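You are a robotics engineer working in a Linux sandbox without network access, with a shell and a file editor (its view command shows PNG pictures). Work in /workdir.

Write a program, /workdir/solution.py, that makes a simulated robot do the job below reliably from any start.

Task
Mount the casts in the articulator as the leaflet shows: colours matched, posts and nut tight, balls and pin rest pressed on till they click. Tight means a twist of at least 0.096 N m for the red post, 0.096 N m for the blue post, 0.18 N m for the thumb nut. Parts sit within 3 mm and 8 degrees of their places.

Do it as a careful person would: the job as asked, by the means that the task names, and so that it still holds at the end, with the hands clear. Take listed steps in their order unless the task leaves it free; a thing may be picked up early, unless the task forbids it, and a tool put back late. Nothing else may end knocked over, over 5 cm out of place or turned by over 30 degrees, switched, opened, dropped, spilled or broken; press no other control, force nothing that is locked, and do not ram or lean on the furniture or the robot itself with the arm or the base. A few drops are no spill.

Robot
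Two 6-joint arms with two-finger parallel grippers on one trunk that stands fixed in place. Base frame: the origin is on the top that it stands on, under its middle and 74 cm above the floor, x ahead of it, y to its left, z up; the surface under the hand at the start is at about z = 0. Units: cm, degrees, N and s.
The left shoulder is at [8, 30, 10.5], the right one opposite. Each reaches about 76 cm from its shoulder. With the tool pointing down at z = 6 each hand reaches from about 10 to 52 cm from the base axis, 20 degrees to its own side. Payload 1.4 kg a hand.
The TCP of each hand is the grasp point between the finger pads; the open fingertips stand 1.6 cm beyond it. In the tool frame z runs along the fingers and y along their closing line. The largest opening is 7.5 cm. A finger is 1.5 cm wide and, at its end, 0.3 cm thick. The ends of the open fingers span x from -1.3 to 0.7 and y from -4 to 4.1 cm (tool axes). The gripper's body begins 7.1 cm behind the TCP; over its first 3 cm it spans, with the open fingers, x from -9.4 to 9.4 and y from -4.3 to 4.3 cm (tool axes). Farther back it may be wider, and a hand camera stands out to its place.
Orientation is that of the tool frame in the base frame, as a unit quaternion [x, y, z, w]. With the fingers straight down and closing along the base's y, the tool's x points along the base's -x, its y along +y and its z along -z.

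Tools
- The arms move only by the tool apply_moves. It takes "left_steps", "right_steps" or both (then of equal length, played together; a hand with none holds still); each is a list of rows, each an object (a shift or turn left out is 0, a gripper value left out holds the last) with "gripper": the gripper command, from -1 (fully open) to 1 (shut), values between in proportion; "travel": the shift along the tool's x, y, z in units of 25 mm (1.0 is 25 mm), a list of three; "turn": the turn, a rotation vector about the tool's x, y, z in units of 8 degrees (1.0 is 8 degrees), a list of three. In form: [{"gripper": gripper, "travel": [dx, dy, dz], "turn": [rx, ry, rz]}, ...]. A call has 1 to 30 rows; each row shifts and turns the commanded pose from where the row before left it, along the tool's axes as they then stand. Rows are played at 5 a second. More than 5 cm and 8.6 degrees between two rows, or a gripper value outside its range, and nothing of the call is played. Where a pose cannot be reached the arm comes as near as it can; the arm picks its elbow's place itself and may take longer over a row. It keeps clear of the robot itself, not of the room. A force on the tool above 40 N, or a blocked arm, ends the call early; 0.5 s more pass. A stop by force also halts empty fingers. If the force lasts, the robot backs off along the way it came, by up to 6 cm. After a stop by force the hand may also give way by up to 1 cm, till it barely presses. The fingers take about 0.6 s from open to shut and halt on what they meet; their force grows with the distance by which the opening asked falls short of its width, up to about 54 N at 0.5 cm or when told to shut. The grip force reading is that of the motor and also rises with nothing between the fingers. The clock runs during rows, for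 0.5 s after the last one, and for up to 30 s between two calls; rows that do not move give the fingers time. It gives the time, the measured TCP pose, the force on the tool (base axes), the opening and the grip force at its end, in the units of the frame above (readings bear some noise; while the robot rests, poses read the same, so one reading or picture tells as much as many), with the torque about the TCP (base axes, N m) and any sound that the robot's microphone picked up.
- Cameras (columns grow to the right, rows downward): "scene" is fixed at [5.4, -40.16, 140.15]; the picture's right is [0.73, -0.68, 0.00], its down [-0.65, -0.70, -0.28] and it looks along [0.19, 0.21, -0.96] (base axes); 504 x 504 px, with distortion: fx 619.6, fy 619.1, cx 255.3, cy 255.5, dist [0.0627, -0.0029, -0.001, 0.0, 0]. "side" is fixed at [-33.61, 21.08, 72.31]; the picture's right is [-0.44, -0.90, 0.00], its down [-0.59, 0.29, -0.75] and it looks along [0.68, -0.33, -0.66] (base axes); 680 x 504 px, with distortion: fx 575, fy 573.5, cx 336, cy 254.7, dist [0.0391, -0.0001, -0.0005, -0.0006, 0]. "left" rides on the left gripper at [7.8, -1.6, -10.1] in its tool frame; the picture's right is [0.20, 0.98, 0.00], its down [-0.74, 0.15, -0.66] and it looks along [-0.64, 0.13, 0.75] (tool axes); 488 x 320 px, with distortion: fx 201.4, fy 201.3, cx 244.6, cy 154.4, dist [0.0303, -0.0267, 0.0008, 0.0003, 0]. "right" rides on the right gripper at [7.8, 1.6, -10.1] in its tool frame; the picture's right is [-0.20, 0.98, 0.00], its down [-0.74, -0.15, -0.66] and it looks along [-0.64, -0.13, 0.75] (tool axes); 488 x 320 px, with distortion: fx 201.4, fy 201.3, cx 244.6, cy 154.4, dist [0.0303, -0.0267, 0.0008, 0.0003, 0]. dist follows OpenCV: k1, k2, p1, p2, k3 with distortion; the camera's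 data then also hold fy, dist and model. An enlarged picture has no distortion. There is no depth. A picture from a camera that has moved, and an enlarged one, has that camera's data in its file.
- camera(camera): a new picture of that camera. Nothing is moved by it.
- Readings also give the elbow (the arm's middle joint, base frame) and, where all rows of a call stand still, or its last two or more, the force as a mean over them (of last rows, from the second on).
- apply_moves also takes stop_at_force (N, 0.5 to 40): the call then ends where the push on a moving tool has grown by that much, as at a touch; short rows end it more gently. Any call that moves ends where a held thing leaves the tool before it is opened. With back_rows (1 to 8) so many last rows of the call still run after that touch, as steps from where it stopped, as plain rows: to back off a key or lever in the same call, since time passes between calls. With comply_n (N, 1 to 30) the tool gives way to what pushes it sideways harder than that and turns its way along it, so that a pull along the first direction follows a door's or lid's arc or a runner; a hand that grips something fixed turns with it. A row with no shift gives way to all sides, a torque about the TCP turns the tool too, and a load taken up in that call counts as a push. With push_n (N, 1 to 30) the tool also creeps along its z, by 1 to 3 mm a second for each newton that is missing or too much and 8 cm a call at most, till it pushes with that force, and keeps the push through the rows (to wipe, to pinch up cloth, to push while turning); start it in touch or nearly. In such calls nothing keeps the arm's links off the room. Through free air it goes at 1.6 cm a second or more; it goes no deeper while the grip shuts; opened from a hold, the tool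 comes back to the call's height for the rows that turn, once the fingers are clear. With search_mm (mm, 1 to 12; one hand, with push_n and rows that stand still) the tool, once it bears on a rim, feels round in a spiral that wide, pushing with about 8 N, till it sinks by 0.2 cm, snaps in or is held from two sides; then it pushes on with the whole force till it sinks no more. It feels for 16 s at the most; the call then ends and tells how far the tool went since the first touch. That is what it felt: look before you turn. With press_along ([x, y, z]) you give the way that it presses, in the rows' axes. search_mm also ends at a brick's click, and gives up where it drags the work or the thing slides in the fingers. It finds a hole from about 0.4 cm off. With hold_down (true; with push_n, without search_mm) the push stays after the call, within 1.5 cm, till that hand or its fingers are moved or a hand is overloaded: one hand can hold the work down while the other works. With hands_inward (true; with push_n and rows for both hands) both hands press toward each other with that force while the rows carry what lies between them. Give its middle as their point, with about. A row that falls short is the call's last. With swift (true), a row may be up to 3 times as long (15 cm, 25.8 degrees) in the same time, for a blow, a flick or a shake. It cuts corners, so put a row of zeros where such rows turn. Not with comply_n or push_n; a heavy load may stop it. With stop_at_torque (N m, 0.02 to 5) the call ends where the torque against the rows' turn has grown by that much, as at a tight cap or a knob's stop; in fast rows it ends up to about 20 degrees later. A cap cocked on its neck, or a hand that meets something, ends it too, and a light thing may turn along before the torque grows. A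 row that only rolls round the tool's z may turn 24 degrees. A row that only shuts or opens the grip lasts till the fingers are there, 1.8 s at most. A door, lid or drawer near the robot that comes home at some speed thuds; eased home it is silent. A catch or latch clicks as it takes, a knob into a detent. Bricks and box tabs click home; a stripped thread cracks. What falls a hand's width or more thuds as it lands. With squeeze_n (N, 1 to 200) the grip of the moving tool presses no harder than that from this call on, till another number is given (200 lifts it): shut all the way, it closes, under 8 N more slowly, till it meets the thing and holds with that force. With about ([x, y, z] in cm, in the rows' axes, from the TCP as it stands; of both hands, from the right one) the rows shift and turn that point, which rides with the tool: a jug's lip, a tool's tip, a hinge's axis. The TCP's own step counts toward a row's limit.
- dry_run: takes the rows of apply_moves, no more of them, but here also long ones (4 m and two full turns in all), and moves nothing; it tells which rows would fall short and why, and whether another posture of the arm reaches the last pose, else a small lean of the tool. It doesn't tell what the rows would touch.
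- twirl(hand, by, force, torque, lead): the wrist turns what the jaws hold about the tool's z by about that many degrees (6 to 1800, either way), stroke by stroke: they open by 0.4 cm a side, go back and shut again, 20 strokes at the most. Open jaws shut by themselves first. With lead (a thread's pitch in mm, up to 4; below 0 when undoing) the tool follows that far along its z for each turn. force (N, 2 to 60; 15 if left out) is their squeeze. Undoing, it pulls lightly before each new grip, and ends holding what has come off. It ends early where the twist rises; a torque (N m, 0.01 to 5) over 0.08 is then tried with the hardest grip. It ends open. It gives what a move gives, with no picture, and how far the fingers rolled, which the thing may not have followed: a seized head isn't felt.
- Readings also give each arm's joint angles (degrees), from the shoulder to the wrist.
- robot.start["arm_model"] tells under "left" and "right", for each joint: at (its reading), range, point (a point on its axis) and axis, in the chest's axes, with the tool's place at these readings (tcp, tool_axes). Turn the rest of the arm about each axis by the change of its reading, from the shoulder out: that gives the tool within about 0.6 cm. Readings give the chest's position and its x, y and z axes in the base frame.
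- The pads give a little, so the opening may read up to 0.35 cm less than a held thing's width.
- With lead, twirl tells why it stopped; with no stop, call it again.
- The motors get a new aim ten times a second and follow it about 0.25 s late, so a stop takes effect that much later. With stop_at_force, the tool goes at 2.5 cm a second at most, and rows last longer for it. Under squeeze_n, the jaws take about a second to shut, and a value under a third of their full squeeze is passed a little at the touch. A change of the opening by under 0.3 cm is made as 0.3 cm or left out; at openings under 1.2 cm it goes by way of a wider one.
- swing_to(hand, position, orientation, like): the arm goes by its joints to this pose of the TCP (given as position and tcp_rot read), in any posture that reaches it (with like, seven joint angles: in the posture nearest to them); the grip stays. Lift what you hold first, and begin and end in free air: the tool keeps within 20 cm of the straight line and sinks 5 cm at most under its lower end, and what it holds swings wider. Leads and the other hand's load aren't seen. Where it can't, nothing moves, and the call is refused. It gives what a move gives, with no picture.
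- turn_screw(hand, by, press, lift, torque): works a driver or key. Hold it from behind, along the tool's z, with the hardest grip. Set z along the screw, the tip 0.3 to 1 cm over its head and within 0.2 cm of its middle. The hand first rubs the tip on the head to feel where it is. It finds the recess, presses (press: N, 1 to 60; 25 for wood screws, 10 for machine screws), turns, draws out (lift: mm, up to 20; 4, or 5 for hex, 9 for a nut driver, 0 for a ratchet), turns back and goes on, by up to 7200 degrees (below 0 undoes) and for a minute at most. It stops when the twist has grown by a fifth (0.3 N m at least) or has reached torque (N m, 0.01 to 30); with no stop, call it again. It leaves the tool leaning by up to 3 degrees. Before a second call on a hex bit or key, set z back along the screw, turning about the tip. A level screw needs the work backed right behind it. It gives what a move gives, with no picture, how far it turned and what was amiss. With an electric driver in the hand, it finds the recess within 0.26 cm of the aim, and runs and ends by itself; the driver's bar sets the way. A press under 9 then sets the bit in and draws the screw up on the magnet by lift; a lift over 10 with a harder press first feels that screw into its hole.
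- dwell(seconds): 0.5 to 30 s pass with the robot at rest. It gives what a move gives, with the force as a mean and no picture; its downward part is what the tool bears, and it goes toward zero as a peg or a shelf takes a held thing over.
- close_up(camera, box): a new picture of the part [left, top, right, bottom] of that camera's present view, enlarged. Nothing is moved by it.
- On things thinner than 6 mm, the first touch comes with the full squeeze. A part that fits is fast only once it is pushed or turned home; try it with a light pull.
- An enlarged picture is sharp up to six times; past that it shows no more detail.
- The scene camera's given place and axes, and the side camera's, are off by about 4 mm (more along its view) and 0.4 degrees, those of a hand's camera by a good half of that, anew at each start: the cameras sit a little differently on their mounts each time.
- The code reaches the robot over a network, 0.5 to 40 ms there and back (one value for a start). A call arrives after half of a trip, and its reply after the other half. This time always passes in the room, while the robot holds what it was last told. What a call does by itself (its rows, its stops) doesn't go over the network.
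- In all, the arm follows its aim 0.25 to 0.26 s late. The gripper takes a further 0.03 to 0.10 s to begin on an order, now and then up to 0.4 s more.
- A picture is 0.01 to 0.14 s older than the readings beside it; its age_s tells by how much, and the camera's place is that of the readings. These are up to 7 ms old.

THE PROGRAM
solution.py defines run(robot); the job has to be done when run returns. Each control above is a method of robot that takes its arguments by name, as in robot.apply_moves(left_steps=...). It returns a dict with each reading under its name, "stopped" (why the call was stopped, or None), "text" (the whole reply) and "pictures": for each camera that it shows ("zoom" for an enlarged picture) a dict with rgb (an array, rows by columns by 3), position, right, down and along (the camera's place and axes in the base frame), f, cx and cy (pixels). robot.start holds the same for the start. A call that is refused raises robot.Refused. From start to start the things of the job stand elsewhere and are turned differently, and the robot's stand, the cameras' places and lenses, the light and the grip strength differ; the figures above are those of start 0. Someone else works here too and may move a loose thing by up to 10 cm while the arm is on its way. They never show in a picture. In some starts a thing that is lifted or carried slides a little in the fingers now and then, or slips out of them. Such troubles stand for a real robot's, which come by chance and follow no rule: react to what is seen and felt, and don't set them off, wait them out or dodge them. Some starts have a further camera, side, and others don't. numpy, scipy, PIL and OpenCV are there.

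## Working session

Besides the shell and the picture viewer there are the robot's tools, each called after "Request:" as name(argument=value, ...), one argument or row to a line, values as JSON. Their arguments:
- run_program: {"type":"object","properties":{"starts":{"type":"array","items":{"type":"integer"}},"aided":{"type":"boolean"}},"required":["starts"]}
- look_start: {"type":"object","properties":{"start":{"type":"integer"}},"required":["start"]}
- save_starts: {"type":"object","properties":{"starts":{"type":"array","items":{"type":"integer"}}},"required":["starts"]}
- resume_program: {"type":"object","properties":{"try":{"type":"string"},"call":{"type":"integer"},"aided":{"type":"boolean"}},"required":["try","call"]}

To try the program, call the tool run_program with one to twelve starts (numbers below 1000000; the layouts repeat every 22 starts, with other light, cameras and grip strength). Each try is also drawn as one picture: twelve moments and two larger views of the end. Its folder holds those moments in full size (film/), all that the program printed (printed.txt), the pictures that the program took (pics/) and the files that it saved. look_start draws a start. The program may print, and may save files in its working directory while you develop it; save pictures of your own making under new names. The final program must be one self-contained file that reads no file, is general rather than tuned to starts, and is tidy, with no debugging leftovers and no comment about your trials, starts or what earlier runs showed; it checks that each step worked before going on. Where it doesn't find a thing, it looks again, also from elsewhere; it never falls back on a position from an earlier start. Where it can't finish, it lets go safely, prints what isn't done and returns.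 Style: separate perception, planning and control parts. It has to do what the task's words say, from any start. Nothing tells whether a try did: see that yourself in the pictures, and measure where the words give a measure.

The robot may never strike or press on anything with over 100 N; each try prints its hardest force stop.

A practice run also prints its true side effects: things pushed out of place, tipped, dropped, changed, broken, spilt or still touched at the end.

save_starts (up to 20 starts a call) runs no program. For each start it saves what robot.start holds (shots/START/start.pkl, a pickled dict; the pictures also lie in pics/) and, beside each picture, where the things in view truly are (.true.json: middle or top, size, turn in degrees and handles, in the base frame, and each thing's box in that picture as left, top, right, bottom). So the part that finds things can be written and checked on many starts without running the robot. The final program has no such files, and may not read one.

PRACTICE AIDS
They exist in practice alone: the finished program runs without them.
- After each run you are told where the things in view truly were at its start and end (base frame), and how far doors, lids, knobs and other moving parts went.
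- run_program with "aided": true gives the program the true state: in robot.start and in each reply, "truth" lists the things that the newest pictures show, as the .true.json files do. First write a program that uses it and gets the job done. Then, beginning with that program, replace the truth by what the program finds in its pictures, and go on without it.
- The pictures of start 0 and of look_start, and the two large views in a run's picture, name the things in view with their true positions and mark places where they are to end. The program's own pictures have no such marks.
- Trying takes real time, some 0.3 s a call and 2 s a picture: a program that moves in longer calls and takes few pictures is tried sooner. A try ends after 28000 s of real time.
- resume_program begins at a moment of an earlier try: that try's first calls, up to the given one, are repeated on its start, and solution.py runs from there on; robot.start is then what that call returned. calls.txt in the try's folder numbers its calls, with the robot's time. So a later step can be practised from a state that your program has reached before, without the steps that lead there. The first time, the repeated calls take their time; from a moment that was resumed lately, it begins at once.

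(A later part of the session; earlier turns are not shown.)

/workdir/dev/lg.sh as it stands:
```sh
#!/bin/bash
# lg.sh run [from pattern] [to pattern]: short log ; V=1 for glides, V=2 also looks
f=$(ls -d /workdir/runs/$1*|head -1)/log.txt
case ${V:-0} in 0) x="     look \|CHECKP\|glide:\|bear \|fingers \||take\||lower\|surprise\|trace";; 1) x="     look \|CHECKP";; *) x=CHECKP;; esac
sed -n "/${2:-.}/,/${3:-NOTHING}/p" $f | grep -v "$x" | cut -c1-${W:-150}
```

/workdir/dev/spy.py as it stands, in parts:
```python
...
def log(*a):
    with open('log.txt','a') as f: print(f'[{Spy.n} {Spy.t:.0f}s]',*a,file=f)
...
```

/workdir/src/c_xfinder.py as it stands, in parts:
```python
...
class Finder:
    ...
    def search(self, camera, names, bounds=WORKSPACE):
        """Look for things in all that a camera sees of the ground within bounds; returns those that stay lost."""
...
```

View /workdir/pics/m1.png

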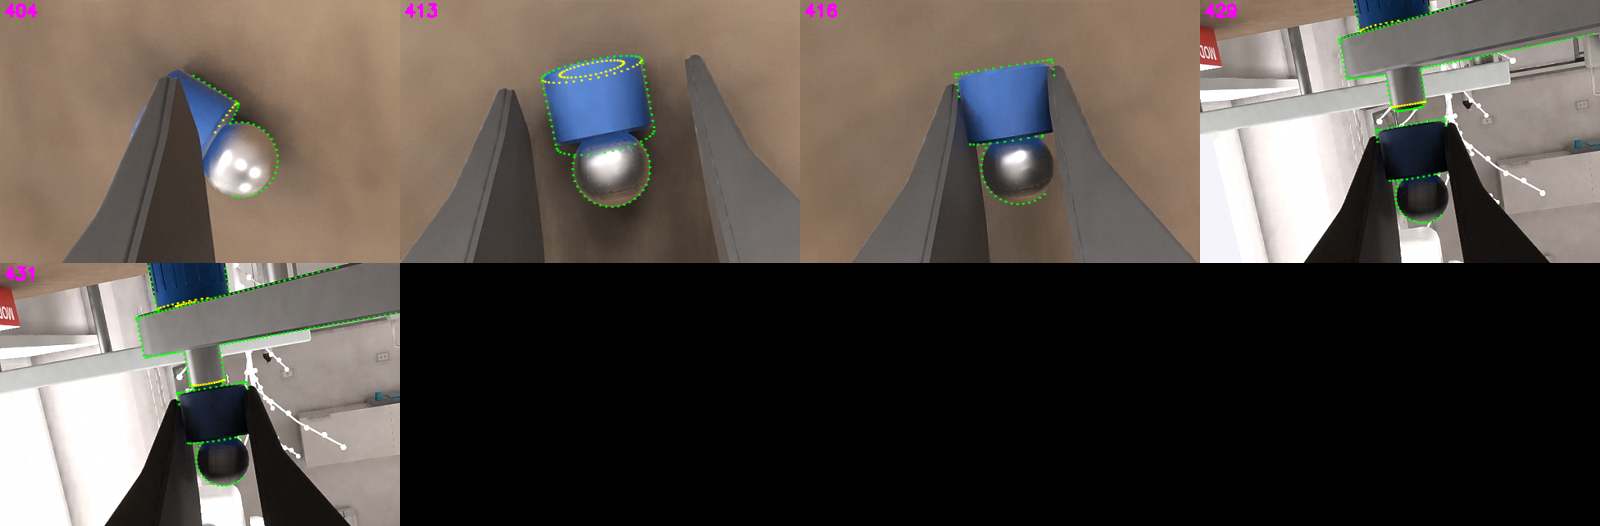

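```bash
cd /workdir && cat src/b_things.py; sed -n 1,400p src/c_xfinder.py
```

```text
def key_block(z, colour):
    return prism(mirrored((0.85, -0.9), (1.35, 0.9)), z, z + 0.6, colour, top=0.12)


def base_shape():
    plates = [prism(outline, 0.3, 1.5, "grey", 0.1, 0.1)
              for outline in (rectangle(-7.4, 7.4, 4.1, 7.5, 0.8), rectangle(-3.2, 3.2, -8.8, 4.4, 1.2))]
    studs = [prism(circle(0.3, x, 5.8), 1.5, 2.7, "grey", 0.08) for x in (-5.5, 5.5)]
    discs = [Mark(circle(1.3, x, 5.8), 1.5, colour) for x, colour in ((-5.5, "red"), (5.5, "blue"))]
    return Shape(plates + studs + [key_block(1.5, "grey"), prism(circle(0.5, 0, -6.8), 1.5, 2.2, "grey", 0.12)], discs)


def post_shape(colour):
    return Shape([prism(circle(0.9), 0, 6.75, colour), prism(circle(0.44), 6.75, 8.8, "grey", 0.12)])


def ball_shape(colour):
    return Shape([prism(circle(0.89), 0.03, 1.3, colour)], [Mark(circle(0.57), 0.03, colour, -1)], (1.88 * Z, 0.7))


def plate_shape(colour, top):
    return Shape([prism(circle(2.8), 0, 0.97, colour), top], [Mark(mirrored((0, -2.52), (0.42, -1.79)), 1.0, "white")])


def upper_arm_shape():
    sockets = [prism(rectangle(x, x + 2.57, 4.5, 7.07, 0.25), 0, 1.58, "black") for x in (-6.8, 4.23)]
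    bars = [prism(rectangle(-1.19, 1.19, -5.77, 4.6), 0.36, 1.18, "grey"),
            prism(rectangle(-4.23, 4.23, 4.6, 6.96), 0.36, 1.18, "grey")]
    holes = [Mark(circle(0.35), 1.18, "black"), Mark(circle(0.34, 0, -6.8), 1.58, "black")]
    return Shape(sockets + bars + [prism(circle(1.08, 0, -6.8), 0, 1.58, "grey")], holes)


CAST = mirrored((1.27, -2.8), (2.64, -1.19), (3.33, 1.77), (2.635, 2.79))
TEETH = mirrored((0.8, -2.0), (2.0, -1.2), (2.7, 0.2), (3.05, 1.7), (2.8, 2.2))
BITE = mirrored((0, -2.74), (1.45, -2.37), (2.7, -1.14), (3.3, 1.05), (3.04, 1.55), (0, 2.35))
SHAPES = {
    "base": base_shape(),
    "board": Shape([prism(rectangle(-7.5, 7.5, -2.4, 2.4), 0, 0.8, "white"), prism(circle(1.1, 5.2), 0.8, 4.2, "white")],
                   [Mark(circle(0.46, 5.2), 4.2, "grey")]),
    "red post": post_shape("red"),
    "blue post": post_shape("blue"),
    "beam": Shape([prism(rectangle(-6.82, 6.82, -1.1, 1.1, 0.52), 0, 0.95, "grey")],
                  [Mark(circle(0.51, x), 0.97, "black") for x in (-5.5, 5.5)]),
    "red ball": ball_shape("red"),
    "blue ball": ball_shape("blue"),
    "green plate": plate_shape("green", key_block(0.99, "green")),
    "pin rest": Shape([prism(circle(1.5), 0, 1.12, "white")], [Mark(circle(0.5), 1.2, "grey")]),
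    "lower cast": Shape([prism(inset(CAST, 0.08), 0, 1.2, "white"), prism(CAST, 1.2, 2.28, "yellow"),
                         prism(TEETH, 2.27, 3.75, "yellow", drawn=False)]),
    "wax bite": Shape([prism(BITE, 0, 0.97, "pink")], [Mark(inset(BITE, 0.24), 0.97, "pink")]),
    "upper cast": Shape([prism(TEETH, -0.05, 1.31, "slate", drawn=False), prism(CAST, 1.3, 2.6, "slate"),
                         prism(inset(CAST, 0.03), 2.6, 3.68, "white"), key_block(3.69, "white")]),
    "orange plate": plate_shape("orange", prism(circle(0.29), 0.97, 3.0, "grey", 0.08)),
    "upper arm": upper_arm_shape(),
    "incisal pin": Shape([prism(circle(0.3), 0, 10.0, "grey"), prism(circle(0.71), 10.0, 11.58, "grey")]),
    "thumb nut": Shape([prism(circle(1.38), 0.55, 1.56, "black"), prism(circle(0.8), 0, 0.55, "black", drawn=False)],
                       [Mark(circle(0.42), 1.62, "black")]),
    "leaflet": Shape([prism(rectangle(-21, 21, 0, 30.3), -0.4, 0, "grey")]),
    "wax box": Shape([prism(rectangle(-9, 9, -4.5, 4.5), 0, 4, "red")], [Mark(rectangle(-9, 9, -4.5, -0.6), 4, "white")]),
    "putty tub": Shape([prism(circle(4.5), 0, 1.3, "white"), prism(circle(4.5), 1.3, 5.8, "blue", 0.4),
                        prism(circle(4.1), 5.8, 7.5, "blue")]),
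}
SCENERY = ("leaflet", "wax box", "putty tub")
IN_BOARD = {"red post": pose((-5.2, 0, 0.8)), "blue post": pose((0, 0, 0.8)), "incisal pin": pose((5.2, 0, 1.2))}
ROUND_PARTS = {"red post", "blue post", "red ball", "blue ball", "pin rest", "incisal pin", "thumb nut", "putty tub"}


def lies(T):
    return abs(T[2, 2]) < 0.45


def lying_pose(name, x, y, yaw, nod=0):
    """A round part on its side, with its middle over (x, y) and its top towards yaw, dipped by nod degrees."""
    shape = SHAPES[name]
    T = pose((x, y, 0), rot(yaw * Z) @ rot((nod + (87.6 if name == "incisal pin" else 90)) * DEG * Y)) @ pose(-shape.centre)
    return shifted(T, -carry(T, shape.corners)[:, 2].min() * Z)


def stances(name):
    """The ways in which a thing may rest on the table, with its middle over the origin."""
    upright = pose(rotation=rot(60 * DEG * X * (name == "leaflet")))
    upright = shifted(upright, -point(upright, SHAPES[name].centre) * (1, 1, 0))
    lying = lying_pose(name, 0, 0, 0)
    if "ball" in name:
        return [lying, lying_pose(name, 0, 0, 0, 17), upright]
    return [lying] if name == "incisal pin" else [lying, upright] if "post" in name else [upright]


def fingertips(opening):
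    """The ends of the fingers, as their hand's camera sees them."""
    def solid(side, *rings, drawn=True):
        return Solid(np.array([level(rectangle(back, front, *sorted(side * (opening / 2 + np.array(across)))), z)
                               for z, back, front, across in rings]), "black", drawn)

    tip = (-1.0, -2.46, 0.67, (0, 0.63)), (0.14, -1.7, 0.52, (0, 0.39)), (1.46, -0.5, 0.57, (0, 0.26))
    root = [(z, -3.5, 0.7, (-0.1, 1.2)) for z in (-3.0, -0.9)]
    return Shape([solid(side, *rings, drawn=rings is tip) for side in (1, -1) for rings in (tip, root)])


def hand_shape(opening, margin=0.2):
    """The fingers and the hand's body, a little enlarged: they hide what is behind them."""
    def finger(side):
        rings = [level(rectangle(left - margin, 0.55 + margin,
                                 *sorted((side * (opening / 2 - margin / 2), side * (opening / 2 + thick + margin)))), z)
                 for z, left, thick in ((-4.7, -9.4, 2.4), (1.6 + margin, -1.0, 0.3))]
        return Solid(np.array(rings), "black", drawn=False)

    return Shape([finger(1), finger(-1), prism(rectangle(-9.4, 1, -6.5, 6.5), -8, -4.5, "black")])


# ======================================================================================
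# Perception: finding things on the table
# ======================================================================================

# Logarithms of red over green, of blue over green and of brightness, each against the table's: means, deviations.
COLOURS = {
    "table": ((0, 0.01, -0.1), (0.045, 0.055, 0.45)),
    "white": ((-0.135, 0.14, 0.68), (0.05, 0.055, 0.42)),
    "grey": ((-0.13, 0.145, 0.35), (0.06, 0.06, 0.48)),
    "black": ((-0.11, 0.14, -0.52), (0.07, 0.08, 0.42)),
    "slate": ((-0.3, 0.28, 0.1), (0.08, 0.08, 0.4)),
    "red": ((0.66, 0.1, -0.15), (0.27, 0.08, 0.4)),
    "pink": ((0.69, 0.21, 0.02), (0.16, 0.06, 0.35)),
    "orange": ((0.38, -0.43, 0.07), (0.1, 0.16, 0.35)),
    "yellow": ((-0.04, -0.22, 0.3), (0.045, 0.08, 0.35)),
    "green": ((-0.75, -0.26, -0.08), (0.22, 0.1, 0.35)),
    "blue": ((-0.5, 0.58, -0.06), (0.22, 0.18, 0.4)),
}
DRAB = np.isin(list(COLOURS), ("white", "grey", "black", "slate"))
WORKSPACE = np.array([(-12.0, -66.0), (92.0, 70.0)])
TABLE_MIDDLE = np.array([(8.0, -22.0), (44.0, 32.0)])
GLANCES = np.vstack([Z, unit(level(circle(0.55)[::5], 1))])


def shades(rgb):
    logs = np.log(rgb + 6)
    return np.stack([logs[..., 0] - logs[..., 1], logs[..., 2] - logs[..., 1], logs.mean(-1)], -1)


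def commonest_shade(samples, start):
    """The middle of the crowd of shades whose hue is near that of start."""
    for width in (0.1, 0.06):
        start = np.average(samples, 0, np.exp(-(norm((samples - start)[:, :2]) / width) ** 2) + 1e-9)
    return start


@dataclass
class Probes:
    """Points in and around a thing that show the same colour from most directions above it."""
    points: np.ndarray
    colours: np.ndarray
    weights: np.ndarray
    size: float

    def core(self):
        """The indices of the innermost probes of each of the thing's own colours."""
        order = np.argsort(norm(self.points[:, :2]))
        return np.concatenate([order[self.colours[order] == k][:2] for k in np.unique(self.colours) if k])


def make_probes(parts, blur):
    """Probes for shapes at poses (shape, pose) that stand together on the table, for a picture with this blur (cm)."""
    corners = np.vstack([carry(T, shape.corners) for shape, T in parts])
    size = norm(corners[:, :2]).max()
    random, border = np.random.default_rng(0), 0.9 + 0.1 * size
    inner = np.vstack([carry(T, random.dirichlet(np.full(len(s.corners), 2 / len(s.corners)), 150) @ s.corners)
                       for shape, T in parts for s in shape.solids]
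                      + [carry(T, level(random.dirichlet(np.ones(len(m.outline)), 20) @ m.outline, m.z))
                         for shape, T in parts for m in shape.marks])
    edges = np.vstack([carry(T, shape.points) for shape, T in parts])
    edges = random.choice(edges[edges[:, 2] < 12], 400)
    around = edges + level(circle(border), 0)[random.integers(ROUND, size=len(edges))] * random.uniform(0.5, 1, (len(edges), 1))
    points, seen = np.vstack([inner, around]), []
    for glance, aside in zip(np.vstack([GLANCES] * 2), level(circle(blur + 0.02 * size), 0)[::2]):
        eye = 150 * glance
        ends = points + aside
        ends = eye + (ends - eye) * eye[2] / (eye[2] - ends[:, 2:])
        shares, colours = zip(*(shape.colours_seen(point(inverse(T), eye), carry(inverse(T), ends)) for shape, T in parts))
        seen.append(np.where(np.isfinite(shares).any(0), np.array(colours)[np.argmin(shares, 0), np.arange(len(ends))], "table"))
    chosen, colours, weights = [], [], []
    for k, colour in enumerate(COLOURS):
        steady = (np.array(seen) == colour).mean(0)
        fine = np.flatnonzero(steady > 0.8)
        picks = spread_evenly(points[fine], size + (26 if colour == "table" else 14), 2 * blur + 0.04 * size)
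        chosen += fine[picks].tolist()
        colours += [k] * len(picks)
        weights += [max(len(picks), 1) ** -0.6] * len(picks)
    return Probes(points[chosen], np.array(colours), np.array(weights) / sum(weights), size)


def spread_evenly(points, count, apart):
    """The indices of up to so many points that lie as far apart as can be."""
    picks, away = [], np.full(len(points), np.inf)
    while len(picks) < count and away.max(initial=0) > apart:
        picks.append(int(away.argmax()))
        away = np.minimum(away, norm(points - points[picks[-1]]))
    return picks


class View:
    """A picture as maps of how well each colour fits, with the robot's arms left blank."""
    BLANK = 0.4

    def __init__(self, picture, where, arms, table=None):
        self.picture, self.back = picture, inverse(where)
        self.covered, core = (np.any([self._silhouette(*arm, size) for arm in arms], 0) for size in (1.2, 0.6))
        shade = shades(cv2.GaussianBlur(picture.rgb, (0, 0), 0.6))
        if table is None:
            spots = level(grid_of(TABLE_MIDDLE, 1.0), 0)
            spots = spots[self.shows(spots)]
            samples = shade[self._pixels(spots)[:2]] if len(spots) > 100 else shade[::3, ::3].reshape(-1, 3)
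            self.table = commonest_shade(samples, np.median(samples, 0))
        else:
            self.table = commonest_shade(shade[::3, ::3].reshape(-1, 3), table)
        shade = (shade - self.table).astype(np.float32)
        likely = np.array([(1 + (((shade - np.float32(mean)) / np.float32(deviation)) ** 2).sum(-1) / 6) ** -4.5
                           for mean, deviation in COLOURS.values()])
        self.maps = likely / (0.8 * likely.max(0) + 0.2 * likely + 0.004)
        self.drab = self.maps[~DRAB].max(0) < 0.5
        patches = cv2.connectedComponents((self.covered & self.drab).astype(np.uint8), connectivity=4)[1]
        self.maps[:, np.isin(patches, np.unique(patches[core & self.drab]))] = self.BLANK

    def _patch(self, corners, margin=0.0):
        """The pixels that a convex body with these corners in the camera's frame covers, with a margin in cm."""
        mask = np.zeros(self.picture.rgb.shape[:2], np.uint8)
        if corners[:, 2].min() > 1:
            pixels = self.picture.project(corners[:, None] + level(circle(margin)[::3], 0)).reshape(-1, 2)
            cv2.fillConvexPoly(mask, cv2.convexHull(pixels.round().astype(np.int32)), 1)
        return mask > 0

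    def _silhouette(self, shape, T, size):
        """The pixels that a part of the robot covers, with its balls at this share of their size."""
        if not isinstance(shape, Blob):
            return np.any([self._patch(carry(T, solid.corners)) for solid in shape.solids], 0)
        mask, centres = np.zeros(self.picture.rgb.shape[:2], np.uint8), carry(T, shape.balls[:, :3])
        for pixel, depth, radius in zip(self.picture.project(centres), centres[:, 2], size * shape.balls[:, 3]):
            if depth > 2 * radius:
                cv2.circle(mask, pixel.astype(int).tolist(), int(self.picture.focal * radius / depth), 1, -1)
        return mask > 0

    def hide(self, name, T):
        """Make background of a thing that is at the pose T in the room; what lies on it in another colour stays."""
        shape, T = SHAPES[name], self.back @ T
        pieces = [(s.corners, s.colour) for s in shape.solids] + [(level(m.outline, m.z), m.colour) for m in shape.marks]
        for corners, colour in pieces:
            self.covered |= self._patch(carry(T, corners))
            patch = self._patch(carry(T, corners), 0.3)
            own = (self.maps[list(COLOURS).index(colour)][patch] > 0.2) | self.drab[patch] | (name in SCENERY)
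            patch[patch] = own
            self.maps[:, patch] = self.BLANK
            self.maps[0, patch] = 0.8

    def _pixels(self, points):
        seen = carry(self.back.astype(np.float32), points.astype(np.float32))
        pixels = self.picture.project(seen)
        columns, rows = np.moveaxis(np.round(pixels).clip(0, self.picture.size - 1).astype(int), -1, 0)
        return rows, columns, self.picture.inside(pixels, 0) & (seen[..., 2] > 2)

    def fitness(self, points, colours):
        """How well these colours fit at points of the room."""
        rows, columns, inside = self._pixels(points)
        return np.where(inside, self.maps[colours, rows, columns], self.BLANK)

    def score(self, probes, spots, yaw):
        """How well a thing fits at each spot (x, y) with this yaw."""
        return self.fitness(level(spots, 0)[:, None] + probes.points @ rot(yaw * Z).T, probes.colours) @ probes.weights

    def by_colour(self, probes, row):
        """How well each of a thing's own colours fits where a row (score, x, y, yaw) puts it, and all of them."""
        fitness, own = self.fitness(carry(flat_pose(*row[1:]), probes.points), probes.colours), probes.colours > 0
        each = [fitness[probes.colours == k].mean() for k in np.unique(probes.colours[own])]
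        return np.array(each), np.average(fitness[own], weights=probes.weights[own])

    def shows(self, points):
        """Whether points of the room are sure to be in plain view."""
        rows, columns, inside = self._pixels(points)
        return inside & ~self.covered[rows, columns]

    def suspects(self, probes, spots, yaws):
        """How well a thing fits at the likelier of these spots: rows of score, x, y and yaw, the best first."""
        places, core = level(spots, 0)[:, None], probes.core()
        places = places[self.fitness(places + probes.points[core] * Z, probes.colours[core]).max(1) > self.BLANK - 0.02]
        if len(places) > 1500:
            places = places[(self.fitness(places + level(circle(probes.size + 2)[::4], 0), 0) > 0.6).sum(1) > 1]
        rows, own = [], probes.weights * (probes.colours > 0)
        for yaw in yaws:
            fitness = self.fitness(places + probes.points @ rot(yaw * Z).T, probes.colours)
            seen = fitness @ own > 0.52 * own.sum()
            rows.append(np.c_[fitness[seen] @ probes.weights, places[seen, 0, :2], np.full(seen.sum(), yaw)])
        rows = np.vstack(rows)
        return rows[np.argsort(-rows[:, 0])[:20000]]


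class Area:
    """A convex part of the ground plan."""

    def __init__(self, points):
        hull = ConvexHull(points[:, :2])
        self.corners, self.sides = level(hull.points[hull.vertices], 0), hull.equations

    def depth(self, points):
        """How far points lie inside."""
        return -(points[..., :2] @ self.sides[:, :2].T + self.sides[:, 2]).max(-1)


def bare_table(view):
    """The spots at which a view shows wide stretches of table."""
    spots = level(grid_of([(-90, -90), (90, 90)], 1.0), 0).reshape(180, 180, 3)
    bare = cv2.erode((view.fitness(spots, 0) > 0.7).astype(np.uint8), np.ones((3, 3)))
    patches = cv2.connectedComponents(bare, connectivity=4)[1]
    return spots[(np.bincount(patches.ravel())[patches] > 150) & (bare > 0)]


def grid_of(bounds, step):
    return np.stack(np.meshgrid(*(np.arange(low, high, step) for low, high in np.transpose(bounds))), -1).reshape(-1, 2)


def distinct(rows, count, apart, turned_by=np.inf):
    """The first few rows (score, x, y, yaw) that differ by a distance or a turn."""
    out = []
    while len(rows) and len(out) < count:
        out.append(rows[0])
        rows = rows[(norm(rows[:, 1:3] - rows[0, 1:3]) > apart) | (np.abs(wrap(rows[:, 3] - rows[0, 3])) > turned_by)]
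    return out


class Finder:
    """Searches whole pictures for things by their colours, and makes sure of each by its edges in a closer view."""
    SPOTS = level(grid_of(WORKSPACE, 2.0), 0)

    def __init__(self, belief, eyes):
        self.belief, self.eyes, self.promise = belief, eyes, np.ones(len(self.SPOTS))
        self.table = Area(np.array([np.zeros(3)] + [hand.chain.foot for hand in belief.hands.values()]))
        for name in SHAPES:
            belief.lose(name)
        for name, T in IN_BOARD.items():
            belief.put(name, "board", T, spread((0.1, 0.1, 0.05), (0.7, 0.7, 0)))

    def family(self, name):
        """A thing and what rides on it."""
        return [name] + [n for n in SHAPES if self.belief.frames[n].parent == name]

    def probes(self, name, stance, blur):
        return make_probes([(SHAPES[n], stance @ self.belief.relative(n, name)[0]) for n in self.family(name)], blur)

    def view(self, picture, camera, sought, table=None):
        """A view in which all things but those sought are hidden; a whole picture needs no shade of the table."""
        view = View(picture, self.belief.pose(f"{camera} camera"), self.eyes.arms_in(camera), table)
        if camera == "scene" and table is None:
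            self.table = Area(np.vstack([self.table.corners, bare_table(view)]))
        for name in self.belief.known(SHAPES):
            if not any(name in self.family(one) for one in sought):
                view.hide(name, self.belief.pose(name))
        return view

    def around(self, spots, width):
        """Weights for all spots that fall off with the distance from each of these."""
        return np.exp(-(norm((self.SPOTS - spots[..., None, :])[..., :2]) / width) ** 2)

    def lose(self, name):
        """Give up a thing's place; the search for it will begin around there."""
        if self.belief.known([name]):
            self.promise = 1 + 50 * self.around(self.belief.pose(name)[:3, 3], 10)
        self.belief.lose(name)

    def next_spot(self):
        """The spot on the table around which a look promises the most."""
        spots = self.SPOTS[self.table.depth(self.SPOTS) > -4]
        spots = spots[(spots[:, :2] % 4 == 0).all(1)] if len(spots) > 100 else spots
        spot = spots[(self.around(spots, 7) @ (self.promise * (self.table.depth(self.SPOTS) > -8))).argmax()]
        self.promise *= 1 - 0.9 * self.around(spot, 9)
        return spot

    def search(self, camera, names, bounds=WORKSPACE):
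        """Look for things in all that a camera sees of the ground within bounds; returns those that stay lost."""
        overview = self.view(self.eyes.whole_picture(camera), camera, names)
        near = norm(self.SPOTS - inverse(overview.back)[:3, 3]) < (np.inf if camera == "scene" else 45)
        self.promise[overview.shows(self.SPOTS) & near] *= 0.6
        for name in sorted(names, key=lambda n: -SHAPES[n].radius):
            suspects = []
            for stance in stances(name):
                probes = self.probes(name, stance, 0.3)
                spots = grid_of(bounds, 0.35 + 0.06 * probes.size)
                rows = overview.suspects(probes, spots[self.table.depth(spots) > -12], yaws_for(probes.size, 1.0))
                suspects += [(row, stance) for row in distinct(plausible(name, rows), 3, probes.size) if row[0] > 0.6]
            suspects.sort(key=lambda suspect: -suspect[0][0])
            if any(self.confirm(camera, name, stance, row, overview.table) for row, stance in suspects[:5]):
                overview.back = inverse(self.belief.pose(f"{camera} camera"))
                for n in self.family(name):
                    overview.hide(n, self.belief.pose(n))
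            else:
                self.belief.lose(name)
                for row, _ in suspects[:1 * (camera == "scene" and name not in SCENERY)]:
                    self.promise += 50 * (row[0] - 0.6) * self.around(level(row[None, 1:3], 0)[0], 3)
        return [name for name in names if not self.belief.known([name])]

    def heights_under(self, name):
        """How high other things stand under a thing's corners."""
        ends = carry(self.belief.pose(name), np.vstack([SHAPES[name].corners, SHAPES[name].centre])) * (1, 1, 0)
        eye, shares = ends[-1] + 100 * Z, np.ones(len(ends))
        for other in set(self.belief.known(SHAPES)) - {*self.family(name), *SCENERY}:
            back = inverse(self.belief.pose(other))
            if self.belief.root(other) is None and norm(point(back, ends[-1])) < 25:
                shares = np.minimum(shares, SHAPES[other].colours_seen(point(back, eye), carry(back, ends))[0])
        return 100 * (1 - shares)

    def suppose(self, camera, name, stance, row):
        """Believe a thing to rest where a row (score, x, y, yaw) from a camera's picture says, maybe on another."""
        size, frame, T = SHAPES[name].radius, f"{camera} camera", flat_pose(*row[1:]) @ stance
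        self.belief.put(name, None, T, spread(0.5, 2) if name in SCENERY else spread(0.01, 0.1))
        heights = self.heights_under(name)
        if name in SEATS and 0.5 < heights.max() < 2.5:
            eye = self.belief.pose(frame)[:3, 3]
            lift = (eye - T[:3, 3]) / eye[2] * heights[heights > 0.1].mean() * min(2 * (heights > 0.1).mean(), 1)
            self.belief.put(name, None, shifted(T, lift), spread(0.4, 6))
        self.belief.stir(name, 10, np.clip(16 / size, 5, 12) * (name not in ROUND_PARTS or lies(stance)))
        T = self.belief.relative(name, frame)[0]
        sight = unit(inverse(T)[:3, 3])
        across = (np.eye(3) - np.outer(sight, sight)) / (0.15 + 0.05 * size) ** 2
        self.belief.absorb([(name, frame, T, block_diag(across, np.zeros((3, 3))), np.zeros(6))])

    def confirm(self, camera, name, stance, row, table):
        """Take a closer look at a suspect; where it is the thing, the belief learns its place."""
        family, probes = self.family(name), self.probes(name, stance, 0.06)
        self.suppose(camera, name, stance, row)
        picture = self.eyes.picture(camera, np.vstack([carry(self.belief.pose(n), SHAPES[n].corners) for n in family]), 3.0)
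        view, reach = self.view(picture, camera, [name], table), 1 + 0.1 * probes.size
        rows = view.suspects(probes, grid_of([row[1:3] - reach, row[1:3] + reach], reach / 10), yaws_for(probes.size, 0.2))
        rows, tried = plausible(name, rows), []
        for row in distinct(rows, 1 if name in ROUND_PARTS and not lies(stance) else 5, np.inf, 25 * DEG):
            each, own = view.by_colour(probes, row)
            if row[0] > max(rows[0, 0] - 0.1, 0.66) and own > 0.62 and ("plate" not in name or each.min() > 0.45):
                self.suppose(camera, name, stance, row)
                fits = self.eyes.fit(picture, camera, family)
                match = np.average([fits[n].match for n in family], weights=[fits[n].length + 1e-6 for n in family])
                if fits[name].good and match > max(0.45, 1.35 - row[0]) or "ball" in name and row[0] > 0.78:
                    tried.append((match + row[0], row, fits))
                if match > 0.7:
                    break
        if tried:
            _, row, fits = max(tried, key=lambda t: t[0])
            self.suppose(camera, name, stance, row)
            self.eyes.absorb(camera, fits, name)
        return bool(tried)

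    def gone(self, names):
        """Those of the things that the scene camera should see in their places, but doesn't."""
        view = self.view(self.eyes.whole_picture("scene"), "scene", names)
        missing = []
        for name in names:
            T = self.belief.pose(name)
            middle = point(T, SHAPES[name].centre) * (1, 1, 0)
            probes = self.probes(name, shifted(T, -middle), 0.3)
            spots = middle[:2] + grid_of([(-0.6, -0.6), (0.7, 0.7)], 0.3)
            each, _ = view.by_colour(probes, np.r_[0, spots[view.score(probes, spots, 0).argmax()], 0])
            bare = view.fitness(middle + probes.points[probes.colours > 0], 0).mean()
            if view.shows(middle + probes.points).mean() > 0.8 and each.max() < 0.55 and bare > 0.3:
                if not self.eyes.look("scene", [name])[name].good:
                    missing.append(name)
        return missing


def plausible(name, rows):
    """The rows (score, x, y, yaw) that may be true: the leaflet faces the robot."""
    return rows[np.sin(np.arctan2(rows[:, 2], rows[:, 1]) - rows[:, 3]) > 0.3] if name == "leaflet" else rows


def yaws_for(size, step):
    """Yaws between which the far end of a thing of this size moves by about a step."""
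    return np.linspace(0, 2 * np.pi, int(np.clip(2 * np.pi * size / step, 16, 90)), endpoint=False)
```

```bash
cd /workdir && cat dev/tr.py | head -120; cat > dev/t60.py <<'EOF'
"""t60.py RUNS pattern: per 'lower' episode: grip, pecks, first/last true-belief offsets"""
import sys,glob,re,numpy as np
pat=sys.argv[2]
for run in sorted(sum((glob.glob(f'/workdir/runs/{r}*_start*') for r in sys.argv[1].split(',')),[])):
    try: L=open(run+'/log.txt').read().split('\n')
    except OSError: continue
    grip=None; ep=None; out=[]
    for l in L:
        m=re.search(r'\|take (\w+) (.*) grip\((.*)\)',l)
        if m: grip=m[3]
        m=re.search(r'\|lower (\w+) (.*) \.',l)
        if m:
            ep=dict(name=m[2],side=m[1],grip=grip,eq=[],sank=[],call=l.split()[0][1:],bad=False); out.append(ep)
        if ep is None: continue
        m=re.search(r'= (.*): true xy \[(.*?)\].*tilt (\S+) \| belief \[(.*?)\] yaw \S+ tilt (\S+)',l)
        if m and m[1]==ep['name']:
            t=np.array(m[2].split(),float); b=np.array(m[4].split(),float)[:2]; ep['eq'].append((t-b,m[3],m[5]))
        m=re.search(r'sank to (\S+)',l)
        if m: ep['sank'].append(float(m[1]))
        if 'does not go on' in l and 'TROUBLE' in l: ep['bad']=True
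    for ep in out:
        if re.search(pat,ep['name']) and ep['eq']:
            e=ep['eq'][0]
            print(run.split('/')[-1],ep['call'],ep['side'][0],ep['name'],ep['grip'],'pecks',len(ep['sank']),'BAD' if ep['bad'] else '','off',np.round(e[0],2),'tilt',e[1],e[2])
EOF
python3 dev/t60.py 040,045,038 ball
```

```text
import traceback
DEPTH=[0]
def brief(v):
    if isinstance(v,(Arm,)): return v.side
    if isinstance(v,Step): return v.name
    if isinstance(v,Grip): return 'grip(tilt %.0f%s)'%(np.arccos(-v.pose[2,2].clip(-1,1))/DEG*np.sign(v.pose[2,0]+1e-9),' skew %.0f'%(v.skew/DEG) if v.skew else '')
    if isinstance(v,Leg): return f'leg({v.side} {brief(v.grip)} {v.goal[:3,3]} c{v.cost:.1f} {"last" if v.last else "relay"})'
    if isinstance(v,(float,np.floating)): return '%.2f'%v
    if isinstance(v,(list,tuple)): return '['+', '.join(map(brief,v))+']'
    if isinstance(v,(str,int,bool,Trouble)) or v is None: return str(v)
    return '.'
def traced(cls,name,after=None,quiet=False):
    f=getattr(cls,name)
    def g(self,*a,**k):
        if not quiet: log('|'*DEPTH[0]+name,*map(brief,a))
        DEPTH[0]+=1
        try: r=f(self,*a,**k)
        except Trouble as e:
            if not hasattr(e,'told'): e.told=1; log('|'*DEPTH[0]+'TROUBLE in',name,':',e,'@',[x.name for x in traceback.extract_tb(e.__traceback__) if x.name!='g'])
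            raise
        finally: DEPTH[0]-=1
        if after:
            try: after(self,r,*a,**k)
            except KeyError: pass
        return r
    setattr(cls,name,g)
def seat_err(J,name):
    t=Spy.truth[name]; B=truth_pose('base'); B[2,3]=0; s=[s for s in STEPS if s.name==name][0]
    c=point(inverse(B),t['centre']); T=J.belief.relative(name,'base')[0]
    log(f"   = {name}: true xy {c[:2]-s.seat[:2]-SHAPES[name].centre[:2]} z {t['foot_top_z']} yaw {wrap((t['yaw']-Spy.truth['base']['yaw'])*DEG)/DEG:.0f} tilt {t['tilt']} | belief {T[:3,3]-s.seat} yaw {yaw_of(T)/DEG:.1f} tilt {np.arccos(min(1,T[2,2]))/DEG:.1f}")
def _glide(arm,r,T,*a,**k):
    if k.get('learn')==False: log('   glide: miss',arm.pose[:3,3]-T[:3,3],'F',arm.force,*[(Spy.truth[n]['foot_top_z'][0],Spy.truth[n]['tilt']) for n in SHAPES if n in Spy.truth and arm.belief.root(n)==arm.side])
traced(Arm,'glide',_glide,True)
traced(Arm,'fingers',lambda arm,r,*a,**k:log('   fingers',arm.opening,r[arm.side+'_gripper_force'],k),True)
traced(Planner,'next_leg',lambda s,r,*a:log('   plan',brief(r),s.parking[0]/DEG),True); traced(Planner,'sweep',lambda s,r,*a:log('   sweep',brief(r)),True)
traced(Bench,'place',lambda J,r,step:step.name=='thumb nut' and log('PLACED nut'),True)
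traced(Bench,'calibrate',lambda J,r,arm:log('   cal',arm.hand.values[:3],arm.hand.values[3:11]/DEG,'mount',J.belief.frames[arm.side+' camera'].pose[:3,3]))
traced(Bench,'reach_for',lambda J,r,arm,name,grip,lift:errs(J,name),True)
traced(Bench,'take',lambda J,r,arm,step,grip:log('   in hand',step_of(J.belief.frames[step.name].pose@grip.pose)/U6))
traced(Bench,'line_up',lambda J,r,arm,name,onto,goal,h:seat_err(J,name),True)
traced(Bench,'lower',lambda J,r,arm,step,goal:seat_err(J,step.name))
traced(Bench,'set_down',lambda J,r,arm,name,T:errs(J,name)); traced(Bench,'leave',lambda J,r,name,leg:errs(J,name),True)
traced(Bench,'sink',lambda J,r,arm,step,g,aside:log('   sank to %.2f'%r,aside,*([Spy.truth[step.name]['foot_top_z'][0],Spy.truth[step.name]['tilt']] if step.name in Spy.truth else [])),True)
traced(Bench,'astray',lambda J,r,step:log('   astray %.2f %.2f %.1f'%(r[0],r[1],r[2]/DEG)),True)
def _tyaw(): return '%.0f'%(wrap((Spy.truth['upper cast']['yaw']-Spy.truth['base']['yaw'])*DEG)/DEG)
traced(Screwing,'stroke',lambda S,r,a,b,sq=200,push=0:log(f'   stroke {(b-a)/DEG:.0f} sq {sq} push {push} Tz {r:.3f} togo {S.to_go/TURN:.2f}',Spy.truth.get(S.name,{}).get('foot_top_z'),*([_tyaw()] if S.name=='thumb nut' else [])),True)
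traced(StackScrewing,'stack_yaw',lambda S,r:log('   stack yaw %.1f true'%(r/DEG),_tyaw()),True)
traced(StackScrewing,'off_centre',lambda S,r:[log('   off centre',S.belief.pose('base')[:3,:3].T@r)]+[seat_err(S.bench,n) for n in ('upper arm','orange plate')],True)
traced(Bench,'press',lambda J,r,step:seat_err(J,step.name)); traced(Arm,'bear_down',lambda arm,r,T,at,f:log('   bear',f,point(arm.pose,at)-point(T,at),arm.force),True); traced(Screwing,'run',lambda S,r:seat_err(S.bench,S.name))
traced(Bench,'slide_base',lambda J,r,leg:errs(J,'base')); traced(Bench,'find'); traced(Bench,'sight',None,True); traced(Bench,'check_seated',None,True)
traced(Finder,'search',lambda s,r,camera,names,*_:log('   search',camera,len(names),'lost',r),True)
traced(Finder,'gone',lambda s,r,names:r and log('   gone',r),True)
traced(Eyes,'see_fingers',lambda s,r,side:log('   fingers seen m%.2f'%r.match,s.belief.frames[side+' camera'].pose[:3,3]),True); traced(Bench,'inspect'); traced(Guard,'note_halt',lambda s,r,*a:log('   halts',[h[1] for h in s.halts]),True)
traced(Bench,'look_down_on',lambda J,r,spot,d:log('   look down on',spot,r),True); traced(Arm,'back_out'); traced(Job,'recover'); traced(Job,'attempt',None,True)
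def look_at(J,tag):
    p=J.eyes.picture('scene',carry(J.belief.pose('base'),np.array([[-8,-9,0],[8,9,14],[8,-9,0],[-8,9,14.]])),1); cv2.imwrite(f'scene_{tag}.png',p.rgb[:,:,::-1].astype(np.uint8))
def _done(job,r,step):
    checkpoint(job,STEPS.index(step)+1); log('DONE',step.name,'cpu %.0f'%time.process_time(),time.strftime('%H:%M')); seat_err(job.bench,step.name)
traced(Job,'do',_done); traced(Job,'survey',lambda job,r:checkpoint(job,0))
def _sur(b,r,name,*a):
    if r>SURPRISING: log('     surprise',name,'%.0f'%r)
traced(Belief,'surprise',_sur,True)
_run=run
def run(robot):
    try: _run(Spy(robot)); log('END')
    except Exception: log('CRASH',traceback.format_exc()); raise
def go_on(robot,path,upto=99):
    job=restore(Spy(robot),path)
    try:
        for step in STEPS[len(job.done):upto]: job.do(step)
    except Trouble as e: log('STOPPED',e)
    except Exception: log('CRASH',traceback.format_exc()); raise
    job.withdraw(); log('END')
038_start11 281 l blue ball tilt 60 pecks 3  off [-0.12  0.05] tilt 1 0.3
038_start12 310 l blue ball tilt 70 pecks 1  off [-0.11  0.07] tilt 6 0.5
038_start12 355 l red ball tilt 60 pecks 1  off [-0.02  0.05] tilt 0 0.3
038_start14 383 l blue ball tilt 60 pecks 2  off [-0.12  0.06] tilt 0 0.4
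038_start14 442 r red ball tilt -70 pecks 5  off [0.01 0.09] tilt 3 0.4
038_start15 301 l blue ball tilt -70 pecks 1  off [ 0.05 -0.1 ] tilt 0 0.4
038_start15 344 l red ball tilt 60 pecks 8  off [-0.04 -0.12] tilt 1 0.7
038_start19 332 r blue ball tilt 60 pecks 3  off [-0.02 -0.03] tilt 0 0.8
038_start19 425 r red ball tilt -70 pecks 6  off [0.05 0.09] tilt 1 0.4
038_start20 317 r blue ball tilt -70 pecks 16 BAD off [-0.05 -0.16] tilt 1 0.3
038_start20 449 r blue ball tilt -70 pecks 1  off [ 0.01 -0.16] tilt 1 0.1
038_start20 513 r red ball tilt -70 pecks 5  off [0.03 0.14] tilt 1 0.1
038_start4 316 l blue ball tilt 60 pecks 3  off [-0.06  0.01] tilt 1 0.4
038_start4 407 r red ball tilt -70 pecks 1  off [-0.02 -0.04] tilt 0 0.1
038_start51 319 l blue ball tilt 55 pecks 1  off [ 0.02 -0.01] tilt 1 0.1
038_start51 378 r red ball tilt 60 pecks 1  off [-0.09  0.03] tilt 2 0.4
040_start0 295 r blue ball tilt 55 pecks 2  off [0.   0.04] tilt 1 0.3
040_start0 340 r red ball tilt 70 pecks 2  off [0.04 0.  ] tilt 4 0.5
040_start11 271 l blue ball tilt 60 pecks 5  off [ 0.04 -0.14] tilt 1 0.7
040_start11 348 r red ball tilt 60 pecks 1  off [ 0.06 -0.08] tilt 1 0.6
040_start13 314 l blue ball tilt 70 pecks 3  off [-0.06  0.04] tilt 2 0.1
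040_start13 392 r red ball tilt -70 pecks 1  off [ 0.06 -0.14] tilt 0 0.3
040_start17 334 r blue ball tilt -60 pecks 2  off [ 0.14 -0.06] tilt 1 0.1
040_start17 387 l red ball tilt 60 pecks 1  off [0.04 0.01] tilt 1 0.7
040_start18 353 l blue ball tilt -70 pecks 1  off [-0.13  0.01] tilt 0 0.2
040_start18 418 r red ball tilt -55 pecks 1  off [0.04 0.03] tilt 1 0.6
040_start20 320 r blue ball tilt -70 pecks 16 BAD off [-0.02 -0.03] tilt 1 0.1
040_start20 463 r blue ball tilt -70 pecks 1  off [-0.08 -0.09] tilt 1 0.2
040_start20 508 r red ball tilt -70 pecks 1  off [-0.04  0.05] tilt 0 0.1
040_start21 279 l blue ball tilt 55 pecks 1  off [0.05 0.08] tilt 0 0.1
040_start21 358 l red ball tilt 60 pecks 2  off [0.   0.01] tilt 0 0.4
040_start25 317 l blue ball tilt -70 pecks 9  off [0.07 0.09] tilt 0 0.2
040_start25 427 l red ball tilt 70 pecks 5  off [0.01 0.02] tilt 1 0.1
040_start27 294 r blue ball tilt 55 pecks 2  off [-0.04 -0.05] tilt 0 0.1
040_start27 377 r red ball tilt -70 pecks 2  off [-0.02  0.03] tilt 1 0.2
045_start177 321 l blue ball tilt -70 pecks 6  off [-0.31 -0.05] tilt 0 0.1
045_start177 448 r red ball tilt -70 pecks 1  off [-0.01 -0.03] tilt 1 0.3
045_start179 416 r blue ball tilt -70 pecks 16 BAD off [0.09 0.16] tilt 8 0.2
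045_start179 569 r blue ball tilt -70 pecks 16 BAD off [0.2  0.31] tilt 6 0.2
045_start179 743 r blue ball tilt -70 pecks 16 BAD off [0.19 0.2 ] tilt 6 0.3
045_start179 875 r blue ball tilt -70 pecks 16 BAD off [0.11 0.18] tilt 6 0.3
045_start179 1044 r blue ball tilt -70 pecks 16 BAD off [0.09 0.14] tilt 6 0.1
045_start180 298 l blue ball tilt 60 pecks 1  off [ 0.02 -0.1 ] tilt 0 0.2
045_start181 259 l blue ball tilt -70 pecks 1  off [ 0.08 -0.08] tilt 0 0.3
045_start181 314 r red ball tilt -70 pecks 16 BAD off [-0.03 -0.08] tilt 0 0.2
045_start181 494 r red ball tilt -70 pecks 16 BAD off [-0.24 -0.13] tilt 1 0.2
045_start181 631 r red ball tilt -70 pecks 2  off [-0.02  0.03] tilt 2 0.4
045_start187 266 l blue ball tilt 60 pecks 5  off [ 0.03 -0.13] tilt 4 1.1
045_start187 351 r red ball tilt 60 pecks 1  off [0.06 0.03] tilt 1 0.3
045_start190 259 l blue ball tilt -70 pecks 1  off [ 0.08 -0.07] tilt 0 0.5
045_start190 304 l red ball tilt 60 pecks 4  off [-0.01  0.13] tilt 3 0.9
045_start194 298 l blue ball tilt 55 pecks 1  off [-0.   -0.06] tilt 0 0.3
045_start194 411 r red ball tilt 50 pecks 1  off [0.03 0.  ] tilt 0 0.3
```

```bash
cd /workdir && V=1 W=150 dev/lg.sh 045_start181 "^.314 " "^.440 " | grep -v "glide: miss .*F .*$" | head -40;  V=1 W=150 dev/lg.sh 045_start181 "^.314 " "^.370 " | grep "glide" | head -20;  V=1 W=150 dev/lg.sh 040_start20 "^.320 " "^.400 " | head -44
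```

```text
[314 485s]    in hand [-0.01  0.03  0.07  2.12  0.18  0.96]
[314 485s] |||lower right red ball .
[323 495s]    = red ball: true xy [ 0.01 -0.09] z [10.6, 13.1] yaw -169 tilt 0 | belief [ 0.04 -0.01  1.22] yaw -130.0 tilt 0.2
[325 497s]    sank to 0.91 [-0. -0.  0.] 10.3 0
[342 507s]    = red ball: true xy [-0.08 -0.07] z [10.7, 13.3] yaw -169 tilt 1 | belief [-0.02  0.01  1.34] yaw -130.4 tilt 0.2
[344 508s]    sank to 0.87 [-0.03 -0.03  0.  ] 10.2 0
[348 510s]    = red ball: true xy [ 0.01 -0.09] z [10.6, 13.2] yaw -169 tilt 1 | belief [0.12 0.01 1.25] yaw -130.1 tilt 0.2
[350 512s]    sank to 0.93 [-0.09 -0.    0.  ] 10.2 0
[366 521s]    = red ball: true xy [-0.08 -0.07] z [10.8, 13.4] yaw -169 tilt 0 | belief [-0.01 -0.03  1.5 ] yaw -130.0 tilt 0.6
[368 522s]    sank to 0.85 [-0.09 -0.06  0.  ] 10.2 0
[384 532s]    = red ball: true xy [-0.16  0.05] z [10.6, 13.2] yaw -169 tilt 1 | belief [-0.02  0.11  1.25] yaw -129.8 tilt 0.2
[386 533s]    sank to 0.95 [ 0.09 -0.09  0.  ] 10.2 1
[391 536s]    = red ball: true xy [-0.28 -0.03] z [10.6, 13.2] yaw -169 tilt 1 | belief [-0.22  0.02  1.36] yaw -129.9 tilt 0.3
[393 538s]    sank to 1.00 [0.15 0.03 0.  ] 10.3 0
[397 539s]    = red ball: true xy [ 0.01 -0.09] z [10.5, 13.1] yaw -169 tilt 1 | belief [ 0.12 -0.    1.18] yaw -129.9 tilt 0.1
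[399 541s]    sank to 0.96 [-0.12  0.06  0.  ] 10.2 0
[407 545s]    = red ball: true xy [-0.3  -0.13] z [10.6, 13.2] yaw -169 tilt 1 | belief [-0.14  0.06  1.3 ] yaw -130.3 tilt 0.4
[409 547s]    sank to 0.98 [0.15 0.03 0.  ] 10.3 0
[416 551s]    = red ball: true xy [-0.3  -0.13] z [10.5, 13.2] yaw -169 tilt 1 | belief [-0.09  0.04  1.19] yaw -130.0 tilt 0.2
[418 552s]    sank to 0.98 [0.15 0.03 0.  ] 10.3 0
[424 555s]    = red ball: true xy [-0.16  0.05] z [10.5, 13.1] yaw -169 tilt 1 | belief [0.07 0.23 1.17] yaw -130.2 tilt 0.3
[426 557s]    sank to 0.88 [-0.03 -0.15  0.  ] 10.2 1
[434 561s]    = red ball: true xy [-0.4  -0.11] z [10.7, 13.3] yaw -169 tilt 1 | belief [-0.22  0.02  1.35] yaw -130.1 tilt 0.2
[436 563s]    sank to 0.99 [0.15 0.03 0.  ] 10.3 0
[324 497s]    glide: miss [0.05 0.07 0.36] F [-0.7 -2.8  3.9] (10.3, 0)
[326 498s]    glide: miss [-0.04  0.02 -0.19] F [ 1.   2.3 -1.6] (10.5, 1)
[343 508s]    glide: miss [-0.01 -0.01  0.28] F [ 0.2 -1.9  1.9] (10.2, 0)
[345 509s]    glide: miss [-0.05 -0.11 -0.16] F [ 1.   1.3 -2.4] (10.5, 0)
[349 512s]    glide: miss [0.02 0.05 0.28] F [-1.3 -1.2  3. ] (10.2, 0)
[351 513s]    glide: miss [ 0.02 -0.05 -0.22] F [ 3.3  3.8 -2.9] (10.4, 1)
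[367 522s]    glide: miss [-0.06 -0.01  0.25] F [ 0.  -2.6  5.1] (10.2, 0)
[369 524s]    glide: miss [-0.11 -0.02 -0.27] F [ 2.   2.9 -0.4] (10.3, 1)
[385 533s]    glide: miss [-0.01 -0.05  0.32] F [-1.7 -3.4  4.3] (10.2, 1)
[387 534s]    glide: miss [-0.12 -0.02 -0.21] F [-1.1 -3.  -1.3] (10.4, 1)
[392 538s]    glide: miss [0.14 0.11 0.43] F [-2.6 -4.3 -0.3] (10.3, 0)
[394 538s]    glide: miss [-0.03  0.01 -0.14] F [-1.4 -1.1 -1.7] (10.5, 0)
[398 541s]    glide: miss [-0.02 -0.04  0.33] F [-1.6 -4.3  3.4] (10.2, 0)
[400 542s]    glide: miss [ 0.01 -0.   -0.13] F [ 1.1 -1.3 -2.6] (10.5, 1)
[408 547s]    glide: miss [0.14 0.14 0.37] F [-0.5  0.1  1.8] (10.3, 0)
[410 548s]    glide: miss [-0.03 -0.04 -0.33] F [-0.4 -0.2 -2.2] (10.3, 0)
[417 552s]    glide: miss [0.04 0.05 0.36] F [ 0.3 -1.3  1.1] (10.3, 0)
[419 553s]    glide: miss [-0.02 -0.02 -0.17] F [-1.3 -2.1 -2. ] (10.5, 1)
[425 557s]    glide: miss [-0.01 -0.01  0.25] F [-1.5 -2.   2.6] (10.2, 1)
[427 558s]    glide: miss [-0.01 -0.02 -0.15] F [ 2.6  3.2 -0.3] (10.4, 1)
[320 490s]    in hand [ 0.01 -0.01  0.04  0.12 -0.03 -0.2 ]
[320 490s] |||lower right blue ball .
[329 499s]    = blue ball: true xy [-0.03 -0.06] z [10.6, 13.1] yaw -91 tilt 1 | belief [-0.01 -0.03  1.21] yaw 89.0 tilt 0.1
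[330 500s]    glide: miss [-0.03  0.1   0.28] F [ 0.4 -0.2  1. ] (10.2, 0)
[331 500s]    sank to 0.84 [-0. -0.  0.] 10.2 0
[332 501s]    glide: miss [-0.03 -0.05 -0.14] F [-0.4 -1.  -3.2] (10.5, 0)
[341 506s]    = blue ball: true xy [-0.03 -0.06] z [10.7, 13.3] yaw -91 tilt 1 | belief [0.01 0.04 1.39] yaw 88.5 tilt 0.4
[342 507s]    glide: miss [0.05 0.03 0.31] F [-0.9 -0.5  1.3] (10.2, 0)
[343 507s]    sank to 0.86 [-0.   -0.03  0.  ] 10.2 0
[344 508s]    glide: miss [-0.02 -0.05  0.01] F [-0.4 -0.7 -2.3] (10.6, 0)
[347 509s]    = blue ball: true xy [ 0.01 -0.19] z [10.5, 13.1] yaw -91 tilt 1 | belief [ 0.09 -0.08  1.19] yaw 88.6 tilt 0.2
[348 511s]    glide: miss [0.01 0.03 0.38] F [0.6 0.  0.6] (10.2, 0)
[349 511s]    sank to 0.95 [-0.03 -0.06  0.  ] 10.2 0
[350 512s]    glide: miss [-0.05 -0.13 -0.06] F [ 1.2 -0.8 -2.2] (10.5, 0)
[355 514s]    = blue ball: true xy [ 0.06 -0.11] z [10.7, 13.3] yaw -91 tilt 1 | belief [ 0.07 -0.02  1.42] yaw 88.8 tilt 0.0
[356 516s]    glide: miss [0.06 0.03 0.32] F [0.5 0.  1.1] (10.2, 1)
[357 516s]    sank to 0.91 [-0.   -0.09  0.  ] 10.2 1
[358 516s]    glide: miss [ 0.07  0.11 -0.16] F [-1.7 -2.2 -1.1] (10.4, 1)
[365 520s]    = blue ball: true xy [ 0.01 -0.19] z [10.7, 13.3] yaw -91 tilt 1 | belief [ 0.03 -0.04  1.4 ] yaw 88.8 tilt 0.2
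[366 521s]    glide: miss [0.08 0.06 0.36] F [-0.7 -0.1  1.4] (10.2, 1)
[367 521s]    sank to 0.92 [-0.06 -0.09  0.  ] 10.2 1
[368 522s]    glide: miss [-0.02  0.02 -0.06] F [-1.3 -2.1 -2.9] (10.5, 1)
[373 524s]    = blue ball: true xy [ 0.09 -0.25] z [10.6, 13.2] yaw -91 tilt 1 | belief [ 0.08 -0.13  1.29] yaw 88.6 tilt 0.3
[374 526s]    glide: miss [0.02 0.07 0.4 ] F [0.2 0.3 0.9] (10.3, 1)
[375 526s]    sank to 0.96 [-0.09 -0.09  0.  ] 10.3 1
[376 527s]    glide: miss [-0.03 -0.04 -0.09] F [-0.3 -0.4 -0.8] (10.5, 1)
[380 528s]    = blue ball: true xy [ 0.01 -0.19] z [10.5, 13.1] yaw -91 tilt 1 | belief [ 0.05 -0.13  1.32] yaw 88.6 tilt 0.1
[381 530s]    glide: miss [0.03 0.16 0.44] F [3.5 5.1 0.9] (10.2, 1)
[382 530s]    sank to 0.94 [-0.06 -0.12  0.  ] 10.2 1
[383 531s]    glide: miss [-0.03  0.04 -0.08] F [ 1.  -0.8 -4.1] (10.5, 1)
[391 535s]    = blue ball: true xy [ 0.09 -0.25] z [10.5, 13.1] yaw -91 tilt 1 | belief [ 0.17 -0.09  1.28] yaw 88.8 tilt 0.1
[392 537s]    glide: miss [0.09 0.15 0.41] F [ 0.2 -0.1  1.9] (10.2, 0)
[393 537s]    sank to 0.91 [-0.03 -0.15  0.  ] 10.2 0
[394 538s]    glide: miss [ 0.07  0.05 -0.21] F [ 0.6  0.2 -1.1] (10.4, 1)
[398 539s]    = blue ball: true xy [ 0.01 -0.19] z [10.5, 13.1] yaw -91 tilt 1 | belief [ 0.11 -0.09  1.23] yaw 88.8 tilt 0.2
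[399 541s]    glide: miss [0.05 0.1  0.37] F [ 0.2  0.4 -0.1] (10.2, 1)
```

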